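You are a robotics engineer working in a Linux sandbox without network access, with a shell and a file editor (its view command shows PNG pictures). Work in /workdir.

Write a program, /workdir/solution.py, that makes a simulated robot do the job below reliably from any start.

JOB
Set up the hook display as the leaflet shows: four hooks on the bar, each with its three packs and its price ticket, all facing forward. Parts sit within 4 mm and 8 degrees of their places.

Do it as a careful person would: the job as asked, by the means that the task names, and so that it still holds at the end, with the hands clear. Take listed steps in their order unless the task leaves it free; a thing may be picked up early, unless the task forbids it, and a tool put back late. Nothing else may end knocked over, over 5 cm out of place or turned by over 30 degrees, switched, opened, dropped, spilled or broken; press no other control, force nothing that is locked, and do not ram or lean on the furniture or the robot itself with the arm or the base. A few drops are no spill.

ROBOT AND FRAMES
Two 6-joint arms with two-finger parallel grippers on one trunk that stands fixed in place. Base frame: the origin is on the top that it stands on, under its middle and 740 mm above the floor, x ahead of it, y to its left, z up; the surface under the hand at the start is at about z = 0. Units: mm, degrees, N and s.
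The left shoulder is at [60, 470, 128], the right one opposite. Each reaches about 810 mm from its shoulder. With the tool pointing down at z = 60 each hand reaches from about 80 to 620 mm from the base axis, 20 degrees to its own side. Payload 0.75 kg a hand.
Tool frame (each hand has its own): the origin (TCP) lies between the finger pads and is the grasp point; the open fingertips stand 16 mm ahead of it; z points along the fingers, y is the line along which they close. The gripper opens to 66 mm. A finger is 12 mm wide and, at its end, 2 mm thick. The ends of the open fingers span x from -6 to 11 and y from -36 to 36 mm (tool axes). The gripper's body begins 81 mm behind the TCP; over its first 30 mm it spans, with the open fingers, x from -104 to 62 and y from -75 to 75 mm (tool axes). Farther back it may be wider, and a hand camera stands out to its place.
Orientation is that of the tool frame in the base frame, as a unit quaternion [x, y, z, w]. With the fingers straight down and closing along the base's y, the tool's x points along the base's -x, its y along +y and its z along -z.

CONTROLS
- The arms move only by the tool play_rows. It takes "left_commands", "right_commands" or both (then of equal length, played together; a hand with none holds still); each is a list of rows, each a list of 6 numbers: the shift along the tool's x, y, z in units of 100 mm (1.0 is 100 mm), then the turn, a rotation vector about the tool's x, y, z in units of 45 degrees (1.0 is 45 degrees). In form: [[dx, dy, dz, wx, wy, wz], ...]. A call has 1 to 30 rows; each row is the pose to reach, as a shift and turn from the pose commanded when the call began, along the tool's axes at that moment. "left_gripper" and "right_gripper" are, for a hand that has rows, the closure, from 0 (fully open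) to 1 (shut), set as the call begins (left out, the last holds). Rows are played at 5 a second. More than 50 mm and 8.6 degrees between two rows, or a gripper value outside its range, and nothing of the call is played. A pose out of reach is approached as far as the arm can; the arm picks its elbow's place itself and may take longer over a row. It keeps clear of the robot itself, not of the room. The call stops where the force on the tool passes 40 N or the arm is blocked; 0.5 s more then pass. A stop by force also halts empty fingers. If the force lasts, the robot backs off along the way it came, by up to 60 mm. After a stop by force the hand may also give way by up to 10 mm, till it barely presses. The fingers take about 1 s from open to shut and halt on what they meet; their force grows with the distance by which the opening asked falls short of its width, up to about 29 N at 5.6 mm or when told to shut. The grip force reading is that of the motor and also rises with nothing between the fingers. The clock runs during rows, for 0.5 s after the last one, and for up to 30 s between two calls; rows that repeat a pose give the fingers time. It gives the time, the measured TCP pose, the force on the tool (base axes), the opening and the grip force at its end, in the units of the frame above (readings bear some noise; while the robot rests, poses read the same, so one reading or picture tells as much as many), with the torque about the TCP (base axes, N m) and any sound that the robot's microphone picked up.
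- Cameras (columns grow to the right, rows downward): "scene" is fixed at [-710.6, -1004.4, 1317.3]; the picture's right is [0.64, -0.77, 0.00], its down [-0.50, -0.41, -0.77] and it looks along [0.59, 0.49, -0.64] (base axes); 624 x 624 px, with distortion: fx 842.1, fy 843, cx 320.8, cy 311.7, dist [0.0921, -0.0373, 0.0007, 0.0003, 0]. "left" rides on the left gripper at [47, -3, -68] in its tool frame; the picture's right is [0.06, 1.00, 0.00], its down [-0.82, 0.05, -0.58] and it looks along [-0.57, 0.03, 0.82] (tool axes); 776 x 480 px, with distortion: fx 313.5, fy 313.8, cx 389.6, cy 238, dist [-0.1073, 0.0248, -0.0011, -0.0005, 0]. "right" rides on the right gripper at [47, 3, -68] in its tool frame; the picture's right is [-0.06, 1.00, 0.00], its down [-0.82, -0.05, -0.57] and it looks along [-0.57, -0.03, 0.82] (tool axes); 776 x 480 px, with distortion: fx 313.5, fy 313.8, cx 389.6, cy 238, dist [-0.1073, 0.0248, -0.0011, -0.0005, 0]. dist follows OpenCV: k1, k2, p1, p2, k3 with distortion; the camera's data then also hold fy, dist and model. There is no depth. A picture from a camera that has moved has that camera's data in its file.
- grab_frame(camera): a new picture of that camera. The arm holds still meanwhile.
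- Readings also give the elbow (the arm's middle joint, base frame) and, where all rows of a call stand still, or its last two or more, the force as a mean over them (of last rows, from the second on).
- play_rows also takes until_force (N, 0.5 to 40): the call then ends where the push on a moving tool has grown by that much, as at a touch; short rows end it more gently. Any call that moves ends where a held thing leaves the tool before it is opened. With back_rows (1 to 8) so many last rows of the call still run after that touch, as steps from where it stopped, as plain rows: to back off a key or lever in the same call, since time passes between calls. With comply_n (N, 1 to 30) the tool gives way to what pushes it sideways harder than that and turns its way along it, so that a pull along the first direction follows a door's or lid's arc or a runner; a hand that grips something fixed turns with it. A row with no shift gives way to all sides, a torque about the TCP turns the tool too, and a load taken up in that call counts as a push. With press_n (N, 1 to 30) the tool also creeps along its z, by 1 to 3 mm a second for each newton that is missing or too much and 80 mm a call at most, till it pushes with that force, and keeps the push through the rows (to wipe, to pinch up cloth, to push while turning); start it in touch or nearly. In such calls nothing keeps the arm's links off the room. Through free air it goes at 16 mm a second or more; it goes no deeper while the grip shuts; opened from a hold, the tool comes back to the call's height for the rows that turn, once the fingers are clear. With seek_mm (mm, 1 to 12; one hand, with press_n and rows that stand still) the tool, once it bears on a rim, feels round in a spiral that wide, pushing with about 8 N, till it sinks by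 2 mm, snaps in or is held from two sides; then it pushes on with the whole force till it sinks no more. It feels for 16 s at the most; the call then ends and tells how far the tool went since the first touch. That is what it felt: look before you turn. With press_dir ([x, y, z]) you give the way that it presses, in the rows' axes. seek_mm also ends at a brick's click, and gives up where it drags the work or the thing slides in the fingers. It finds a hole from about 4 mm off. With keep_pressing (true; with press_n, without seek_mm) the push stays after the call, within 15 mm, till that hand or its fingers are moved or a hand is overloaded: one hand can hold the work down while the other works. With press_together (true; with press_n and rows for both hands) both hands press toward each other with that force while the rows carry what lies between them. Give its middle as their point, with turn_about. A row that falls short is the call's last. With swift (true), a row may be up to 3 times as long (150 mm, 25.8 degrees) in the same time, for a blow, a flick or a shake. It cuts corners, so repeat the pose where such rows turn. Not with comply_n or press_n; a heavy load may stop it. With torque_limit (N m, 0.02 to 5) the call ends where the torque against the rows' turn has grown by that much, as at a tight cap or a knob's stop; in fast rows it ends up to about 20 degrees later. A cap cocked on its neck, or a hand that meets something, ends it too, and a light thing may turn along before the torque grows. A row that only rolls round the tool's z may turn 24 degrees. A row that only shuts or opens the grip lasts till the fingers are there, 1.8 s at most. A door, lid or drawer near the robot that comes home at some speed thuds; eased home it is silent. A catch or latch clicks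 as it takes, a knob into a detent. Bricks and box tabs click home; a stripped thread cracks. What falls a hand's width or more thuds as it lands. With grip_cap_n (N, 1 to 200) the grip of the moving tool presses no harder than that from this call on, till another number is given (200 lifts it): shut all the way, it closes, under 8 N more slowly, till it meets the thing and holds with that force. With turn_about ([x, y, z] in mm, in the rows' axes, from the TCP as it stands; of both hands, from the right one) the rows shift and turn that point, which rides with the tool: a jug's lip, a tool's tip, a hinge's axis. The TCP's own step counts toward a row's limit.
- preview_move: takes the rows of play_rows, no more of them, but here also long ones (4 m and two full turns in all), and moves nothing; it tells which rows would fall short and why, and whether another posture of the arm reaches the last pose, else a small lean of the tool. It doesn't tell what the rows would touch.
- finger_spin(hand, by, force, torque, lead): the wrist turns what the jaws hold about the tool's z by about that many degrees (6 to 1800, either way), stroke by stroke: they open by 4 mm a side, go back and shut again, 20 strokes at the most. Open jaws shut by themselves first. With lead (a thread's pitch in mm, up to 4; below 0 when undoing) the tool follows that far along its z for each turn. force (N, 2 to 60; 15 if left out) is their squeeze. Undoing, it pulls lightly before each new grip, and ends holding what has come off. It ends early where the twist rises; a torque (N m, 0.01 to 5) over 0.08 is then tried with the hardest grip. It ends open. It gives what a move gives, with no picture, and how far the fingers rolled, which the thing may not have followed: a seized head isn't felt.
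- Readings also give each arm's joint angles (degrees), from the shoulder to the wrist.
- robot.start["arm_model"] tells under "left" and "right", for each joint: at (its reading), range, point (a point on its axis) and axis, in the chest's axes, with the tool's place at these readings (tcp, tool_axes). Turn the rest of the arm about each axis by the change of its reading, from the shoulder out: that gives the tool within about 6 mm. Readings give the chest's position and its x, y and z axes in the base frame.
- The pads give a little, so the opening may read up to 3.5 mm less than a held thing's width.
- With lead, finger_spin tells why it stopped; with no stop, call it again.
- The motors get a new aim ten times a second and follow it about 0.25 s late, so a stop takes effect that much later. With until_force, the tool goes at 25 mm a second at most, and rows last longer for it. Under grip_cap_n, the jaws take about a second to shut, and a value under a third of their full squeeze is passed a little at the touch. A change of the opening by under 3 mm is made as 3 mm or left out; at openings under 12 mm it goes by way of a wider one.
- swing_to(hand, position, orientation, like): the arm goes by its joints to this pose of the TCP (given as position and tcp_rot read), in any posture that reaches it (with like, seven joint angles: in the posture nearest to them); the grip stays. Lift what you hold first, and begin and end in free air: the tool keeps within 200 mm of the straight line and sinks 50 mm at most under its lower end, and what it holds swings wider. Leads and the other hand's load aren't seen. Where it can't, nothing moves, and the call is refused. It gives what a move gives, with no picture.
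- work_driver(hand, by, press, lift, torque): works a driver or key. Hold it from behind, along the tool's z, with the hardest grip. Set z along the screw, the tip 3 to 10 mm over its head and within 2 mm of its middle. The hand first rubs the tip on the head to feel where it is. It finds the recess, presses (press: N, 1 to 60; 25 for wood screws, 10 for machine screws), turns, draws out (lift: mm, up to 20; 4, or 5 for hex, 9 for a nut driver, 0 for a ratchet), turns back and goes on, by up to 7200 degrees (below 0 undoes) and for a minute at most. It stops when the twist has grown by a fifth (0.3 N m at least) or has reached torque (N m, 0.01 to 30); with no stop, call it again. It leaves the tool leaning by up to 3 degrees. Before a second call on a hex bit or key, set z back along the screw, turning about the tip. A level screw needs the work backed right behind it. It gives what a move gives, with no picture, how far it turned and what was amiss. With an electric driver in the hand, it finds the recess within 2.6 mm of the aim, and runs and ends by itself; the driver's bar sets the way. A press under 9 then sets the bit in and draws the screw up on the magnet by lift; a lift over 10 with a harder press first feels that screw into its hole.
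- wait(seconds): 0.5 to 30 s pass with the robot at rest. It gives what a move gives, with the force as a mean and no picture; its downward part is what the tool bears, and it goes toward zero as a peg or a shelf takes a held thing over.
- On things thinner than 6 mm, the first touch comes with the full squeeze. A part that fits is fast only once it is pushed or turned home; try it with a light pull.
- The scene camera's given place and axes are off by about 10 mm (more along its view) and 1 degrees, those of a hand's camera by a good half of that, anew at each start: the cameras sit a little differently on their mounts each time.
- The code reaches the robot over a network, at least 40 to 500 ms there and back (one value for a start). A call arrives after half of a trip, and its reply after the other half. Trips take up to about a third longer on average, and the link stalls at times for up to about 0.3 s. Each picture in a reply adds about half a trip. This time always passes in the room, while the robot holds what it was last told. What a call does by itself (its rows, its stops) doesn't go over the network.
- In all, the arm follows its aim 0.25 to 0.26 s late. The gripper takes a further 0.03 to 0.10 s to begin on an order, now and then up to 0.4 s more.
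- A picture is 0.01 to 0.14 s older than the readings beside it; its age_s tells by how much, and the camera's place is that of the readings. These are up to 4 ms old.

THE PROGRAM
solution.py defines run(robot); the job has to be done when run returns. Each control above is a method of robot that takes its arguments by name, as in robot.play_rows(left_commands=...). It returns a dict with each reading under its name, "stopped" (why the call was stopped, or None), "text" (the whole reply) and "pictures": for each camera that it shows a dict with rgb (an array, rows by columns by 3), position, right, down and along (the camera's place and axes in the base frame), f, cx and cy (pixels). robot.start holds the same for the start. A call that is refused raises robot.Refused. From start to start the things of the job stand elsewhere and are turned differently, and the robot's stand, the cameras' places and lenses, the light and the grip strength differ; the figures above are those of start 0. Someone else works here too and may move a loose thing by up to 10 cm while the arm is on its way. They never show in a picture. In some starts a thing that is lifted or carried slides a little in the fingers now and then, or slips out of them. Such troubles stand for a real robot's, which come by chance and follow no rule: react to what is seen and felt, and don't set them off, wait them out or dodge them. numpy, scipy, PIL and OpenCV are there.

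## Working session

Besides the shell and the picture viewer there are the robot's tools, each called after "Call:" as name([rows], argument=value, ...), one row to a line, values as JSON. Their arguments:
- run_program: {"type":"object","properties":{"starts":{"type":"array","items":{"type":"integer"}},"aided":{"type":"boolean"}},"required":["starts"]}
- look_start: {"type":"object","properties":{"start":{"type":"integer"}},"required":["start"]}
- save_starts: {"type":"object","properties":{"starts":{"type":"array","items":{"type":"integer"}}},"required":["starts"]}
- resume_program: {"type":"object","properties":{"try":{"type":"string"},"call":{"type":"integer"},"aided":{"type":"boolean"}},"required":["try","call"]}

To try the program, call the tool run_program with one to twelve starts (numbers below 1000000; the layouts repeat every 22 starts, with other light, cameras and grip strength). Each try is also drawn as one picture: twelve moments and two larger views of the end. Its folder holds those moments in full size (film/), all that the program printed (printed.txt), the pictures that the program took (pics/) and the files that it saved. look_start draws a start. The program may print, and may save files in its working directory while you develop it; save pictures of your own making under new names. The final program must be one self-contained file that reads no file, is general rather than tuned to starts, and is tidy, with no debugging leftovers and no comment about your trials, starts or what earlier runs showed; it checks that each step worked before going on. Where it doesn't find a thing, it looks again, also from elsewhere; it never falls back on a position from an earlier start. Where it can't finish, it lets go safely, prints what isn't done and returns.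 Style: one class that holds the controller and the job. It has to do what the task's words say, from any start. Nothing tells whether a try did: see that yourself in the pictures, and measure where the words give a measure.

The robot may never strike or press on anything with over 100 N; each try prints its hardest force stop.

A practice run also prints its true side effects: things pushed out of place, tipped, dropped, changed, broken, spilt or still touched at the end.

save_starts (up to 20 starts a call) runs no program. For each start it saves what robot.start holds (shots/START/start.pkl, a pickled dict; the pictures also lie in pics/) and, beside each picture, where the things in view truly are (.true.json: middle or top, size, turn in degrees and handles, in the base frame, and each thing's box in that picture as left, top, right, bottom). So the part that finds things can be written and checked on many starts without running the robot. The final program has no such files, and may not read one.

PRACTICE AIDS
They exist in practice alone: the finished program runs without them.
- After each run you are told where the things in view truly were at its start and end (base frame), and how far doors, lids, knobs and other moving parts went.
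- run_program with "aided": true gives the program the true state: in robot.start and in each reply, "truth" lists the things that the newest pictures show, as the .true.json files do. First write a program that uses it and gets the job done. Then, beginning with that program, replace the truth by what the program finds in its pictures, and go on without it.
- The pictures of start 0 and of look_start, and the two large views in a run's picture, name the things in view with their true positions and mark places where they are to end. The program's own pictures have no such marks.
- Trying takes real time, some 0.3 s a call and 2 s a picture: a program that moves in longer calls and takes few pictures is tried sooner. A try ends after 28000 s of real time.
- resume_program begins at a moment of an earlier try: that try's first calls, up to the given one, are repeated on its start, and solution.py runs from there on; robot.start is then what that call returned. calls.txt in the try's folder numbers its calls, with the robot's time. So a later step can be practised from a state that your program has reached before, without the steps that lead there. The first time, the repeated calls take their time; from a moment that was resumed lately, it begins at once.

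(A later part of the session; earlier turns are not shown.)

```bash
cd /workdir; ls runs/055_start171/film; ls runs/055_start171/pics | wc -l; cat dev/tl.py; cat dev/yel.py; cat dev/zoom.py; cat dev/res.sh; cat dev/stub.py; cat dev/devjob.py
```

```text
00_0s.png
01_64s.png
02_143s.png
03_256s.png
04_407s.png
05_632s.png
06_924s.png
07_1139s.png
08_1402s.png
09_1819s.png
10_2245s.png
11_2729s.png
910
# tl.py run t0 t1 scale cols [step]: montage of the pictures taken between two robot times -> tmp/m.jpg
import sys,glob,json,cv2,numpy as np,os
r='/workdir/runs/'+sys.argv[1]; t0,t1,sc,cols=float(sys.argv[2]),float(sys.argv[3]),float(sys.argv[4]),int(sys.argv[5]); step=int(sys.argv[6]) if len(sys.argv)>6 else 1
g=[(int(c[0]),float(c[1])) for c in map(str.split,open(r+'/calls.txt')) if c[3]=='grab_frame']
fs=sorted((f for f in glob.glob(r+'/pics/*.png') if not os.path.basename(f).startswith('000')),key=lambda f:int(os.path.basename(f).split('_')[0]))
assert len(fs)==len(g),(len(fs),len(g))
ims=[]
for (c,t),f in [x for x in zip(g,fs) if t0<=x[0][1]<=t1][::step]:
    im=cv2.resize(cv2.imread(f),None,fx=sc,fy=sc,interpolation=cv2.INTER_AREA); im=np.clip(255*(im/255.)**.8,0,255).astype(np.uint8)
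    cv2.putText(im,f'{os.path.basename(f)[:-4]} c{c} t{t:.0f}',(4,12),0,.4,(0,255,255),1); ims.append(im)
print(len(ims))
while len(ims)%cols: ims.append(ims[0]*0)
cv2.imwrite('/workdir/tmp/m.jpg',np.vstack([np.hstack(ims[k:k+cols]) for k in range(0,len(ims),cols)]),[1,88])
# yel.py run... : front views of the yellow column, from the pictures alone (works for unaided runs) -> tmp/m.jpg
import sys,glob,json,cv2,numpy as np
ORG={0:(435,-15),1:(385,35),2:(435,-15),3:(435,-15),4:(385,-65),5:(435,-115),7:(435,-115),11:(435,-15),12:(435,85),13:(435,-15),14:(385,-65),16:(435,-115)}
import re,os
for f in glob.glob('/workdir/runs/0[2-9]*/log.txt'):
    m=re.search(r'ready True \[([^\]]*)\]',open(f).read(600))
    if m:
        x,y,_=map(float,m[1].split()); ORG.setdefault(int(f.split('start')[1].split('/')[0])%22,(round((x-35)/50)*50+35,round((y-35)/50)*50+35))
def sheet(run):
    ox,oy=ORG[int(run.split('start')[1])%22]; C=[]
    for f in sorted(glob.glob(run+'/pics/*_[lr]*.json'),key=lambda f:int(os.path.basename(f).split('_')[0])):
        if 'true' in f: continue
        p=json.load(open(f)); R=np.array([p['right'],p['down'],p['along']]); e=np.array(p['position'])
        c=np.array([ox-60,oy-135,165.]); l=R@(c-e); d=np.linalg.norm(l)
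        if l[2]<60 or abs(l[0]/l[2])>1.15 or not -0.72<l[1]/l[2]<0.3 or d>460: continue
        w=(c-e)/d
        if w[0]<0.12: continue
        r=np.cross(w,[0,0,1]); r/=np.linalg.norm(r); u=np.cross(w,r)
        g=np.stack(np.meshgrid(np.linspace(-55,55,132),np.linspace(-100,70,204)),-1)
        P=(c+g[...,:1]*r+g[...,1:]*u-e)@R.T; q=P[...,:2]/np.maximum(P[...,2:],1); r2=(q**2).sum(-1,keepdims=True)
        q=q*(1+p['dist'][0]*r2+p['dist'][1]*r2**2)*p['f']+[p['cx'],p['cy']]
        im=cv2.remap(cv2.imread(f[:-4]+'png'),q.astype(np.float32),None,cv2.INTER_CUBIC)
        h=cv2.cvtColor(im,cv2.COLOR_BGR2HSV)[70:150,35:97]; y=((abs(h[...,0]-22.)<7)&(h[...,1]>120)).mean()
        n=int(os.path.basename(f).split('_')[0])
        if y>0.12: C.append((n,w[0]/d*min(y,.4),im))
    N=10; lo,hi=C[0][0],C[-1][0]+1; lo=max(lo,hi*0.45); out=[]
    for k in range(N):
        c=[x for x in C if lo+(hi-lo)*k/N<=x[0]<lo+(hi-lo)*(k+1)/N]
        if c:
            n,_,im=max(c,key=lambda x:x[1]); im=np.clip(255*(im/255.)**.75,0,255).astype(np.uint8); cv2.putText(im,run.split('start')[1]+':'+str(n),(2,12),0,.42,(255,255,0),1); out.append(im)
    return np.hstack(out+[np.zeros_like(out[0])]*(N-len(out)))
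cv2.imwrite('/workdir/tmp/m.jpg',np.vstack([sheet(r.rstrip('/')) for r in sys.argv[1:]]),[1,92])
# zoom.py run cam x y z half t0 t1 step cols: upright crops about a point -> tmp/m.jpg
import sys,glob,json,cv2,numpy as np,os
r='/workdir/runs/'+sys.argv[1]; cam=sys.argv[2]; c=np.array(list(map(float,sys.argv[3:6]))); half,t0,t1=map(float,sys.argv[6:9]); step,cols=map(int,sys.argv[9:11])
g=[(int(k[0]),float(k[1])) for k in map(str.split,open(r+'/calls.txt')) if k[3]=='grab_frame']
fs=sorted((f for f in glob.glob(r+'/pics/*.png') if not os.path.basename(f).startswith('000')),key=lambda f:int(os.path.basename(f).split('_')[0]))
ims=[]; N=1500//cols
for (k,t),f in [x for x in zip(g[-len(fs):],fs) if t0<=x[0][1]<=t1 and cam in x[1]][::step]:
    p=json.load(open(f[:-3]+'json')); R=np.array([p['right'],p['down'],p['along']]); e=np.array(p['position'])
    w=(c-e)/np.linalg.norm(c-e); a=np.cross(w,[0,0,1]); a/=np.linalg.norm(a); u=np.cross(w,a)
    G=np.stack(np.meshgrid(np.linspace(-half,half,N),np.linspace(-half,half,N)),-1)
    P=(c+G[...,:1]*a+G[...,1:]*u-e)@R.T; q=P[...,:2]/np.maximum(P[...,2:],1); r2=(q**2).sum(-1,keepdims=True)
    q=q*(1+p['dist'][0]*r2+p['dist'][1]*r2**2)*p['f']+[p['cx'],p['cy']]
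    im=cv2.remap(cv2.imread(f),q.astype(np.float32),None,cv2.INTER_CUBIC); im=np.clip(255*(im/255.)**.7,0,255).astype(np.uint8)
    cv2.putText(im,f'{os.path.basename(f)[:-4]} c{k} t{t:.0f}',(4,12),0,.4,(0,0,255),1); ims.append(im)
print(len(ims))
while len(ims)%cols: ims.append(ims[0]*0)
cv2.imwrite('/workdir/tmp/m.jpg',np.vstack([np.hstack(ims[k:k+cols]) for k in range(0,len(ims),cols)]),[1,88])
#!/bin/bash
# res.sh run state n 'extra code' : writes a resuming solution.py
cat > /workdir/solution.py <<F
import sys; sys.path.insert(0,'/workdir/dev')
from devjob import *
import devjob
def run(robot):
    j=Dev.load('/workdir/runs/$1/st/$2.pkl',robot,$3); core.print=lambda *a: j.log(*a) if str(a[0]).startswith('Setback') else print(str(a[0])[:100])
    $4
    try: j.work(); j.bench.doubt_all(); j.work(); j.finish()
    except Exception as e:
        j.log(traceback.format_exc()); print('crash',e)
F
import sys; sys.path.insert(0,'/workdir/dev')
from devjob import *
def run(robot):
    j=Dev(robot); core.print=lambda *a: j.log(*a) if str(a[0]).startswith('Setback') else print(str(a[0])[:100])
    try: j.run()
    except Exception as e:
        j.log(traceback.format_exc()); print('crash',e)
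import sys,os; sys.path.insert(0,'/workdir/dev'); sys.path.insert(0,'/workdir')
os.environ['OPENBLAS_NUM_THREADS']='1'
import core
from core import *
from cal import draw, grid
import pickle,time,io,traceback
cv2.setNumThreads(1)
np.set_printoptions(suppress=True,linewidth=220,precision=1)
CHAOS=np.random.default_rng(1); G={}; COUNT=collections.Counter(); CAP=dict(calls=1400,real=6600); T_START=time.time()
for k in [HOOKS,*PACKS.values(),*TICKETS.values()]:
    G['k'+str(k)]=k; G['s'+str(k)]=k.shape
for n,v in list(vars(core).items()):
    if isinstance(v,Shape): G.setdefault('g'+n,v)
for n,(sh,*_) in FIXTURES.items(): G['f'+n]=sh
for n,sh in enumerate(SIDES): G['side%d'%n]=sh
for n,sh in FINGERS.items(): G['F%d'%n]=sh
IDS={id(v):k for k,v in G.items()}
class P(pickle.Pickler):
    def persistent_id(s,o): return IDS.get(id(o))
class U(pickle.Unpickler):
    def persistent_load(s,k): return G[k]
def light(v):
    if v is None: return None
    v=copy.copy(v); v.rgb=v.smooth=v.paint=v.tint=v.valid=None; v._ridges={}; return v
def rest_of(part):
    for k,rest in enumerate(part.kind.rests):
        for twin in (part.pose, part.pose @ HALF_TURN)[:2 if part.kind.colour else 1]:
            if angle(rest[2, :3], twin[2, :3]) < 4.5 and abs(rest[2, 3] - twin[2, 3]) < 8: return k
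Bench.rest_of=staticmethod(rest_of)
GAINS={}
def gains_of(run):
    import json
    for n in('left','right'):
        p=json.load(open(f'/workdir/runs/{run}/pics/000_{n}.json')); p['rgb']=cv2.imread(f'/workdir/runs/{run}/pics/000_{n}.png')[...,::-1]
        GAINS[n]=View(p).white_balance()
    return GAINS
def upgrade(s):
    s.bench.middle=X*(s.bench.origin[0]-215)
    for a in s.arms:
        a.limits=np.array([[-164,164],[-81.7,78.2],[15,155.7],[-164,164],[14,115],[-164,164.]])
        vars(a).setdefault('misses',0); vars(a).setdefault('overviews',[pose((x,a.side*y,330),pointing(a.side*h,8)) for x,y,h in ((190,210,-40),(160,90,-15),(250,330,-65))])
        vars(a).setdefault('gains',GAINS.get(a.name,1))
        vars(a).setdefault('away',getattr(s,'busy',None) is a)
    for x in s.bench.slots: vars(x).setdefault('adjustments',0); vars(x).setdefault('visited',True); vars(x).setdefault('sightings',collections.deque(maxlen=5))
    vars(s).setdefault('knocks',0); vars(s).setdefault('drags',0); s.bench.bounds=Bench(s.bench.origin,s.arms,s.dice).bounds
    for p in s.bench.parts:
        for k,v in vars(Part(p.kind,p.pose)).items(): vars(p).setdefault(k,v)
class Rob:
    """counts calls"""
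    def __init__(s,r): s.r=r; s.start=r.start; s.n=0; s.last=r.start; s.t=0; s.truth=r.start.get('truth')
    def __getattr__(s,k):
        if k=='Refused': return s.r.Refused
        def f(**kw):
            if s.n>CAP['calls'] or time.time()-T_START>CAP['real']: raise SystemError('dev cap')
            rep=getattr(s.r,k)(**kw); s.n+=1; s.t=rep.get('t',s.t); s.last=rep
            if rep.get('truth'): s.truth=rep['truth']
            if s.n==3: open('keys.txt','w').write(repr({k:v for k,v in rep.items() if k not in ('pictures','truth')}))
            extra=[l for l in rep.get('text','').split('\n') if any(w in l.lower() for w in ('sound','thud','click','heard','short','stop','fell')) and 'stops so far' not in l]
            if extra or rep.get('stopped'): open('log.txt','a').write(f'[{s.n} t{s.t:.0f}] REPLY {rep.get("stopped")} {extra}\n')
            return rep
        return f
class Dev(Job):
    def __init__(s,robot):
        Job.__init__(s,Rob(robot)); s.setup()
    def setup(s):
        s.f=open('log.txt','a'); s.t0=time.time(); os.makedirs('ov',exist_ok=True); os.makedirs('st',exist_ok=True)
    def log(s,*a):
        print(f'[{s.robot.n} t{s.robot.t:.0f} r{time.time()-s.t0:.0f} c{time.process_time():.0f}]',*a,file=s.f,flush=True)
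    def state(s):
        views=[a.view for a in s.arms]
        for a in s.arms: a.view=light(a.view)
        b=io.BytesIO(); P(b).dump({k:v for k,v in vars(s).items() if k not in('robot','f','t0','pending')})
        for a,v in zip(s.arms,views): a.view=v
        return b.getvalue()
    def save(s,name): open(f'st/{name}.pkl','wb').write(s.state())
    @classmethod
    def load(c,data,robot=None,n=0):
        if isinstance(data,str) and 'runs/' in data: gains_of(data.split('/')[-3])
        s=c.__new__(c); vars(s).update(U(io.BytesIO(open(data,'rb').read() if isinstance(data,str) else data)).load())
        s.robot=robot
        if s.bench: upgrade(s)
        if robot is not None:
            s.robot=Rob(robot); s.robot.n=n; s.setup()
        View.numbers=itertools.count(10000+n)
        return s
    def photograph(s,arm):
        st=s.state()
        v=Job.photograph(s,arm); pic=dict(s.robot.last['pictures'][arm.name])
        pic['rgb']=cv2.imencode('.png',np.ascontiguousarray(pic['rgb']))[1]
        pickle.dump((arm.name,pic,st,s.robot.last.get('truth')),open(f'st/look{s.robot.n:04d}.pkl','wb'))
        return v
    def look(s,arm):
        before=list(s.bench.parts); g=arm.grip.tool if arm.load else None; t=time.process_time(); op=s.other(arm).load and s.other(arm).load.pose
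        v=Job.look(s,arm); B=s.bench
        msg=f'look {arm.name} {time.process_time()-t:.1f}s loc={int(v.located)} {difference(v.pose,v.anchor,v.pivot) if v.located else ""} unseen={B.unseen.sum():.0f}'
        if arm.load: msg+=f' inhand={difference(inverse(arm.grip.tool),inverse(g),g[:3,3])} w={arm.width}'
        o=s.other(arm)
        if o.load: msg+=f' watch={difference(o.load.pose,op,o.load.kind.point)} {o.load.seen==v.number}'
        for p in B.parts:
            if p not in before: msg+=f'\n     + {p.kind} {p.middle} rest={B.rest_of(p)} yaw={bearing(p.pose[:3,0]):.0f}'
        for p in before:
            if p not in B.parts: msg+=f'\n     - {p.kind} {p.middle}'
        s.log(msg)
        bodies=B.things()[:4]+[p for p in B.parts if p is not arm.load]
        im=draw(v,bodies,gain=1.3)
        if arm.load:
            w=copy.copy(v); w.pose=arm.tool@arm.mount; w.riders=v.riders[:3]; im=draw(w,[arm.load],im=im)
        cv2.putText(im,str(s.robot.n),(8,24),0,.8,(0,255,255),2)
        cv2.imwrite(f'ov/{s.robot.n:04d}.jpg',im,[1,88])
        return v
    def settle(s,arm,tool,within,point=(0,0,0)):
        n=s.robot.n; m0=difference(tool,arm.tool,point)
        m=Job.settle(s,arm,tool,within,point)
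        s.log(f'  settle({within}) {m0} -> {difference(tool,arm.tool,point)} in {s.robot.n-n} F={np.array(s.robot.last.get(arm.name+"_contact_force",0))}'); return m
    def carry(s,arm,way,within=None):
        m=Job.carry(s,arm,way,within)
        s.log(f'  carry to {way[-1][:3,3]} miss {m} F={np.array(s.robot.last.get(arm.name+"_contact_force",0))}'); return m
    def lower(s,arm,at,rise):
        m=Job.lower(s,arm,at,rise)
        s.log(f'  lower to {at[:3,3]} +{rise} miss {s.align(arm,at@pose(Z*rise))} F={np.array(s.robot.last.get(arm.name+"_contact_force",0))}'); return m
    def correct(s,slot):
        s.log('CORRECT',slot.name,slot.error()); p=slot.part; Job.correct(s,slot)
        s.log('  CORRECTED',slot.name,slot.filled and slot.error(),s.true_of(p))
    drops={}
    def follow(s,arm,path,touching=False):
        k=arm.load and arm.load.kind.name
        if k and len(path)>9 and s.drops.get(k,0)>0 and not s.other(arm).load and CHAOS.random()<s.odds and getattr(s,'going',0):
            n=CHAOS.integers(2,len(path)); s.drops[k]-=1; Job.follow(s,arm,path[:n],True)
            s.log('INJECTED DROP MOVE',arm.load.kind,arm.load.middle-s.bench.origin)
            for g in (0,1): s.note(s.robot.play_rows(**{arm.name+'_commands':[[0]*6]*2,arm.name+'_gripper':g}))
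            s.check_load(arm); path=path[n:]
        Job.follow(s,arm,path,touching)
    def go(s,arm,goal):
        s.going=1
        try: Job.go(s,arm,goal)
        finally: s.going=0
    def take_bearings(s,arm):
        s.log('BEARINGS ready',arm.name,arm.misses); Job.take_bearings(s,arm)
    def shed(s,arm):
        s.log('SHED MOVE',arm.name,arm.load.kind); Job.shed(s,arm)
    def finish(s):
        Job.finish(s)
        for x in s.bench.slots: s.log('FINAL',x.name,x.filled and x.error(),x.done)
    def next_move(s,slots):
        t=time.process_time(); m=Job.next_move(s,slots)
        if m is None:
            s.log('NO MOVE for',[x.name for x in slots],'missing',list(map(str,s.bench.missing()))); COUNT['nomove']+=1
            if COUNT['nomove']>8: raise SystemError('dev cap')
        else:
            st=m.stations[0]
            s.log(f'MOVE {m.arm.name} {m.part.kind} {m.part.middle} -> {st.slot.name if st.slot else st.way[-1][:3,3]}{" HANDOVER" if st.taking else ""} cost {m.cost:.1f} approach {m.grip.tool[:3,2].round(1)} closing {m.grip.tool[:3,1].round(1)} plan {time.process_time()-t:.1f}s')
        return m
    def take(s,arm,part,grip):
        Job.take(s,arm,part,grip); s.log('  took',part.kind,'w',arm.width); s.save(f'{s.robot.n:04d}')
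    def put(s,arm,station):
        p=arm.load; Job.put(s,arm,station)
        if station.taking: return
        s.log('  PUT',p.kind,p.middle,'err',difference(p.pose,p.slot.nominal if p.slot else station.way[-1],p.shape.middle),'seen',p.seen==arm.view.number,s.true_of(p))
    def true_of(s,p):
        T=s.robot.last.get('truth')
        if not T: return ''
        t=min(T,key=lambda t:np.linalg.norm(t['centre']-p.middle)); return f"| true {t['name']} {t['centre']} yaw {t['yaw']} tilt {t.get('tilt')}"
    def advance(s):
        s.save(f'{s.robot.n:04d}')
        try: return Job.advance(s)
        except Setback as e:
            s.log('SETBACK',e); COUNT[str(e)]+='slipped' not in str(e)
            if COUNT[str(e)]>4 or sum(COUNT.values())>12: raise SystemError('dev cap')
            raise
    def get_ready(s):
        ok=Job.get_ready(s); s.log('ready',ok,s.bench and s.bench.origin,[difference(a.mount,a.stated_mount) for a in s.arms]); return ok
def drop_at(j,x,y,z,yaws=(0,),tilt=0):
    arm=next(a for a in j.arms if a.load); room=Room(j.bench.obstacles())
    for yaw in yaws:
        q=arm.reach(pose(j.bench.origin+(x,y,z),turn(Z*yaw)@turn(Y*tilt))@arm.grip.tool)
        if q is not None and room.clear(arm.laden(q),5): break
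    else: raise SystemError('no pose')
    j.travel(arm,q); j.log('INJECTED DROP MOVE',arm.load.middle-j.bench.origin)
    for g in (0.3,1): j.note(j.robot.play_rows(**{arm.name+'_commands':[[0]*6]*4,arm.name+'_gripper':g}))
    name=arm.load.kind.colour+' price'
    try: j.check_load(arm)
    except Setback as e: j.log('SETBACK',e)
    T=j.robot.grab_frame(camera=arm.name)['truth']; j.log('DROPPED MOVE',[(t['centre'],t['yaw'],t.get('tilt')) for t in T if name in t['name']])
```

View /workdir/runs/055_start171/film.png

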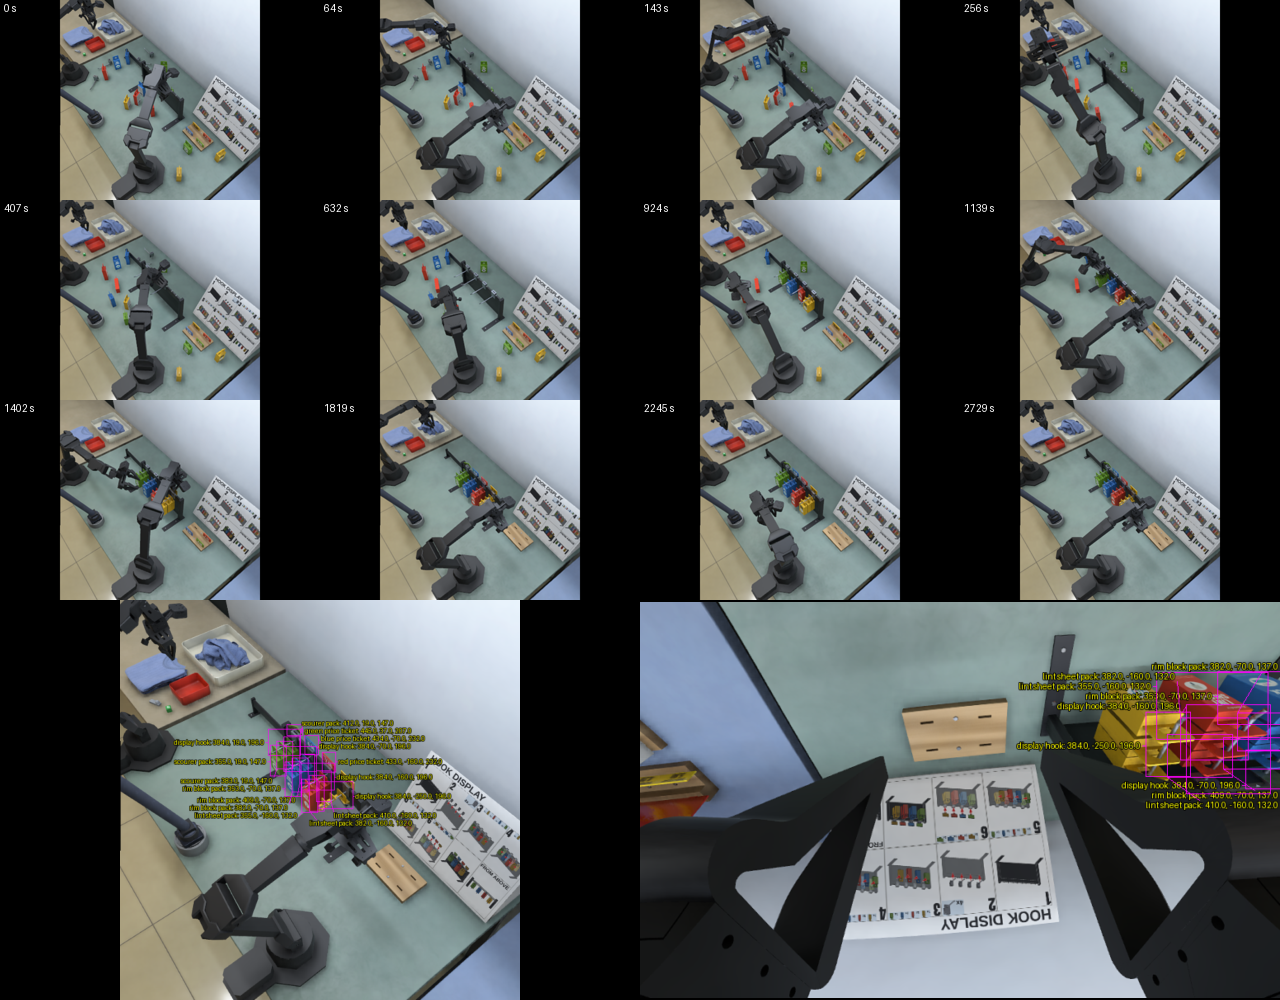

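```bash
cd /workdir; grep -n wait runs/055_start171/calls.txt; python dev/zoom.py 055_start171 _ 440 30 210 70 1340 1480 1 8
```

```text
72:72 203.9 s wait
202:202 432.6 s wait
634:634 1160.4 s wait
695:695 1275.9 s wait
850:850 1538.4 s wait
28
```

View /workdir/tmp/m.jpg

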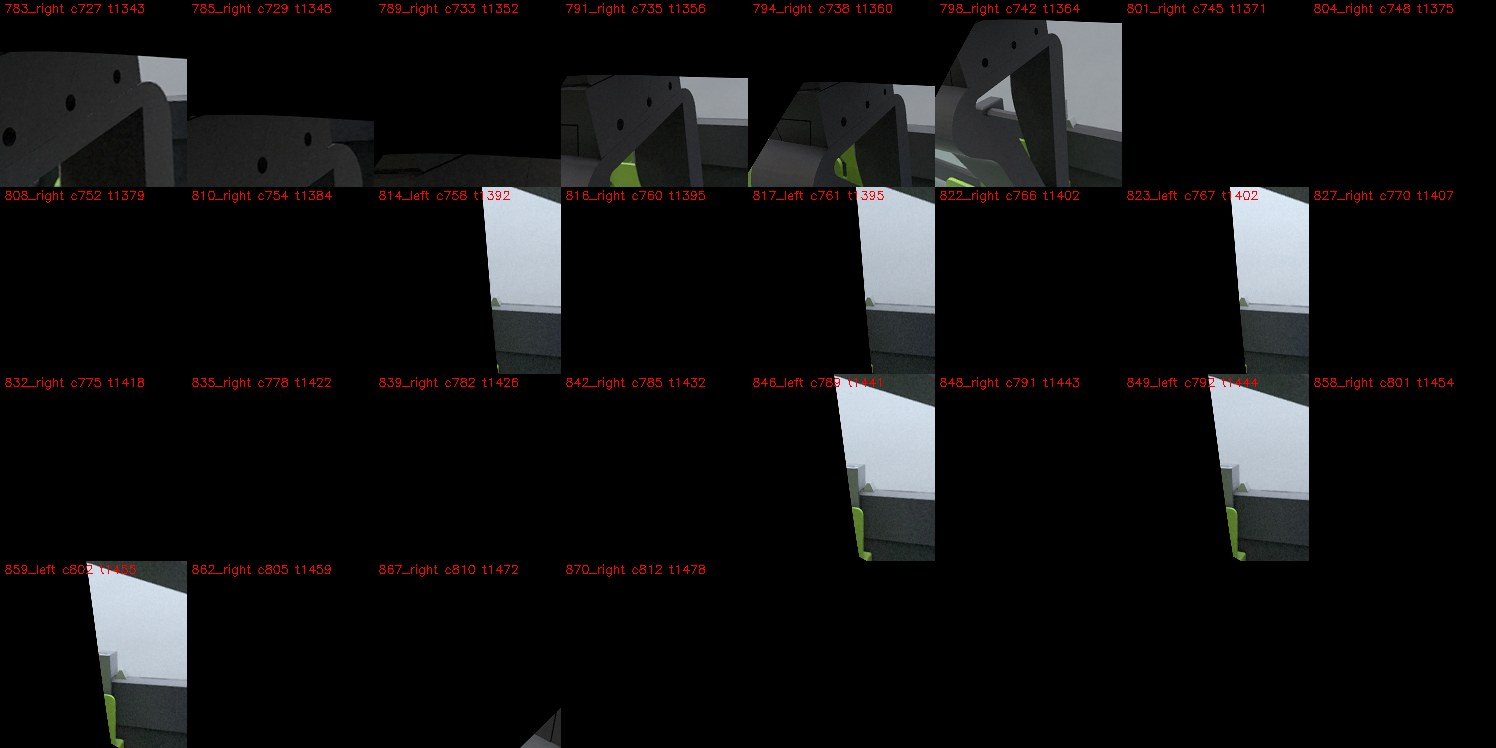

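```bash
cd /workdir; sed -n 835,856p runs/055_start171/calls.txt; python dev/zoom.py 055_start171 _ 440 30 210 70 1520 1700 1 8
```

```text
835 1511.9 s play_rows
836 1513.6 s play_rows
837 1513.8 s grab_frame
838 1517.9 s play_rows
839 1521.5 s play_rows
840 1525.5 s play_rows
841 1525.6 s grab_frame
842 1527.4 s play_rows
843 1528.7 s play_rows
844 1528.8 s grab_frame
845 1530.7 s play_rows
846 1532.0 s play_rows
847 1533.3 s play_rows
848 1533.4 s grab_frame
849 1536.3 s play_rows
850 1538.4 s wait
851 1539.7 s play_rows
852 1542.5 s play_rows
853 1542.7 s grab_frame
854 1546.9 s play_rows
855 1547.1 s grab_frame
856 1549.7 s play_rows
23
```

View /workdir/tmp/m.jpg

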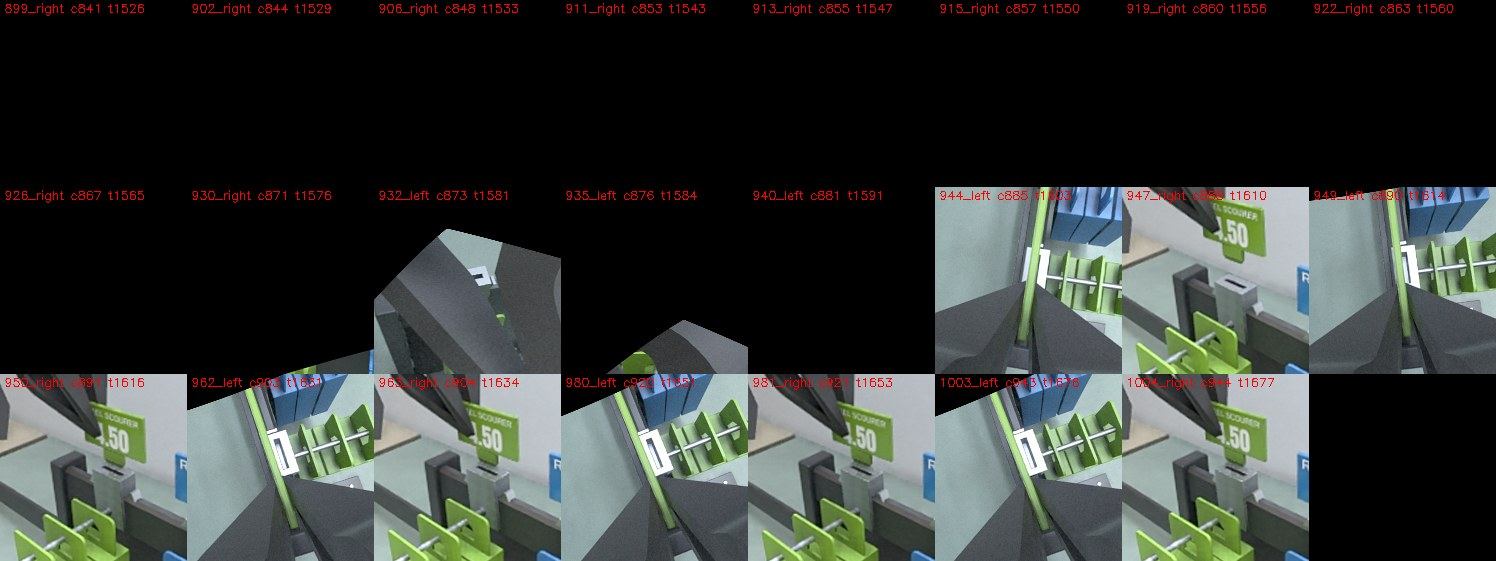

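```bash
cd /workdir; python dev/tl.py 055_start171 1600 1790 0.5 4; sed -n 883,1000p runs/055_start171/calls.txt | awk '{printf "%s:%s:%s ", $1,$2,substr($4,1,4)}'
```

```text
29
883:1599.7:play 884:1602.6:play 885:1602.7:grab 886:1606.6:play 887:1610.4:play 888:1610.5:grab 889:1613.5:play 890:1613.6:grab 891:1616.1:grab 892:1619.1:play 893:1620.0:play 894:1621.4:play 895:1622.5:play 896:1623.7:play 897:1625.2:play 898:1626.4:play 899:1627.5:play 900:1628.3:play 901:1629.9:play 902:1631.0:play 903:1631.1:grab 904:1633.5:grab 905:1636.1:play 906:1637.0:play 907:1637.8:play 908:1639.3:play 909:1640.3:play 910:1641.4:play 911:1642.3:play 912:1643.1:play 913:1644.2:play 914:1645.0:play 915:1646.5:play 916:1647.6:play 917:1648.6:play 918:1650.1:play 919:1651.2:play 920:1651.3:grab 921:1652.9:grab 922:1655.4:play 923:1656.4:play 924:1657.3:play 925:1658.2:play 926:1659.0:play 927:1659.8:play 928:1660.7:play 929:1661.6:play 930:1662.4:play 931:1663.9:play 932:1665.0:play 933:1666.0:play 934:1666.9:play 935:1668.3:play 936:1669.5:play 937:1670.6:play 938:1671.4:play 939:1672.3:play 940:1673.2:play 941:1674.6:play 942:1675.6:play 943:1675.8:grab 944:1677.3:grab 945:1680.1:play 946:1681.0:play 947:1681.8:play 948:1682.7:play 949:1683.5:play 950:1685.0:play 951:1686.0:play 952:1687.1:play 953:1687.9:play 954:1688.8:play 955:1689.7:play 956:1691.1:play 957:1692.2:play 958:1693.2:play 959:1694.1:play 960:1695.0:play 961:1695.9:play 962:1696.8:play 963:1697.6:play 964:1698.5:play 965:1699.3:play 966:1700.8:play 967:1701.8:play 968:1702.0:grab 969:1703.4:grab 970:1706.0:play 971:1706.8:play 972:1707.7:play 973:1708.6:play 974:1710.0:play 975:1711.1:play 976:1712.1:play 977:1713.6:play 978:1714.6:play 979:1715.7:play 980:1717.2:play 981:1718.2:play 982:1718.4:grab 983:1720.6:grab 984:1723.5:play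 985:1724.3:play 986:1725.2:play 987:1726.1:play 988:1726.9:play 989:1727.8:play 990:1728.6:play 991:1729.6:play 992:1730.5:play 993:1731.4:play 994:1732.3:play 995:1733.1:play 996:1734.8:play 997:1736.0:play 998:1737.3:play 999:1737.4:grab 1000:1739.6:grab 
```

View /workdir/tmp/m.jpg

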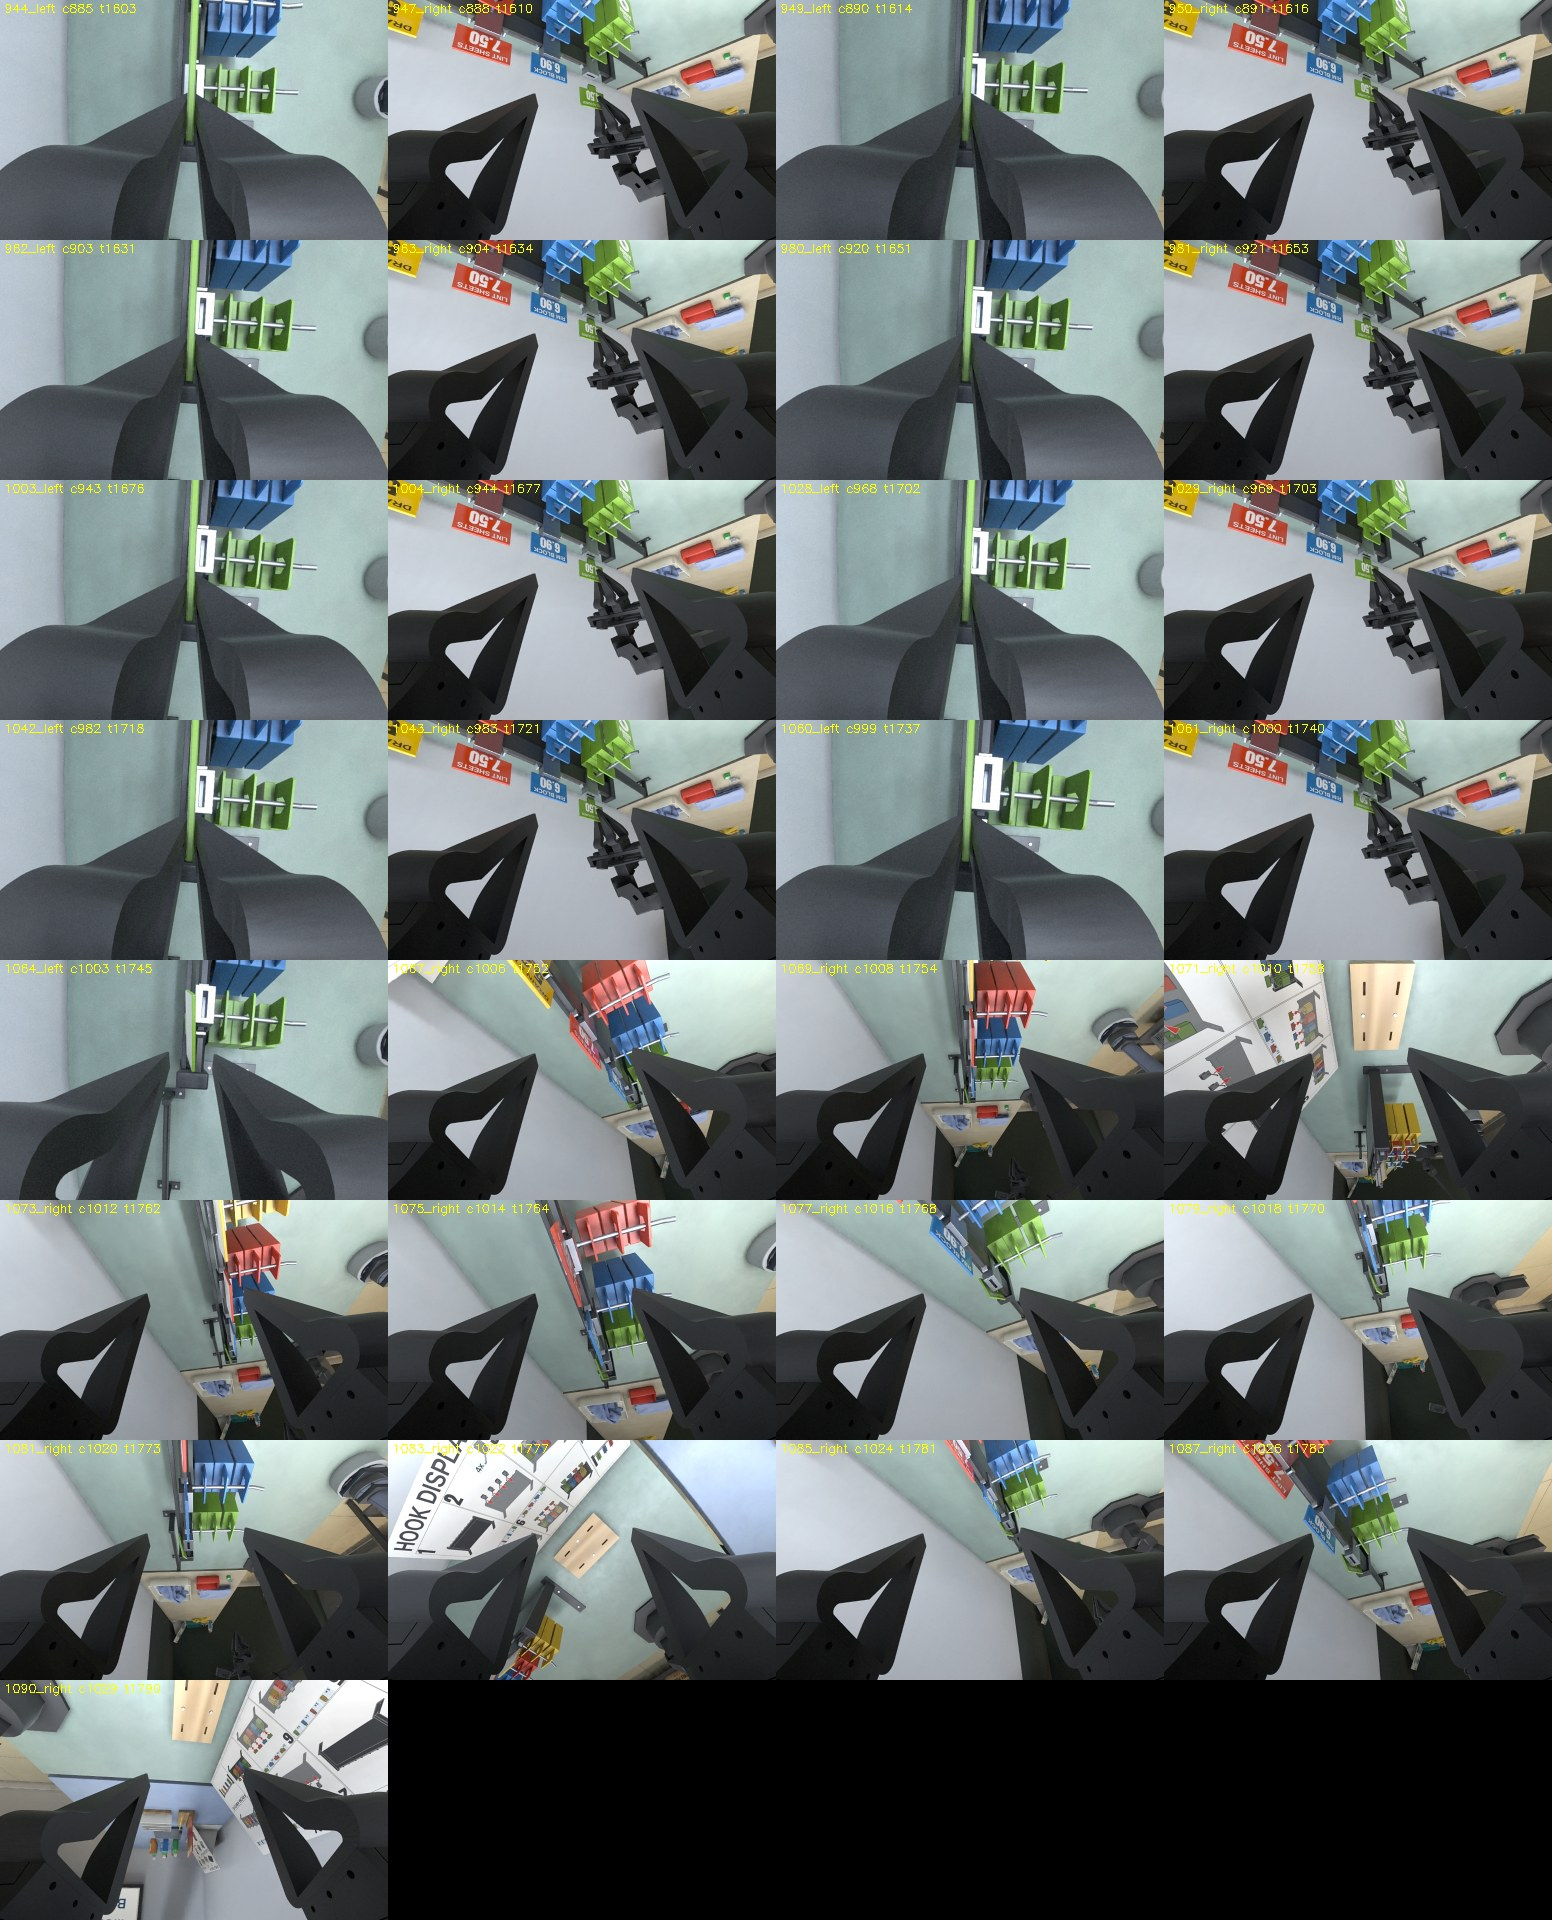

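Call:
save_starts(starts=[169,170,171])

```text
shots/169: start.pkl, pics/000_scene.true.json, pics/000_right.true.json, pics/000_left.true.json
shots/170: start.pkl, pics/000_scene.true.json, pics/000_right.true.json, pics/000_left.true.json
shots/171: start.pkl, pics/000_scene.true.json, pics/000_right.true.json, pics/000_left.true.json
```

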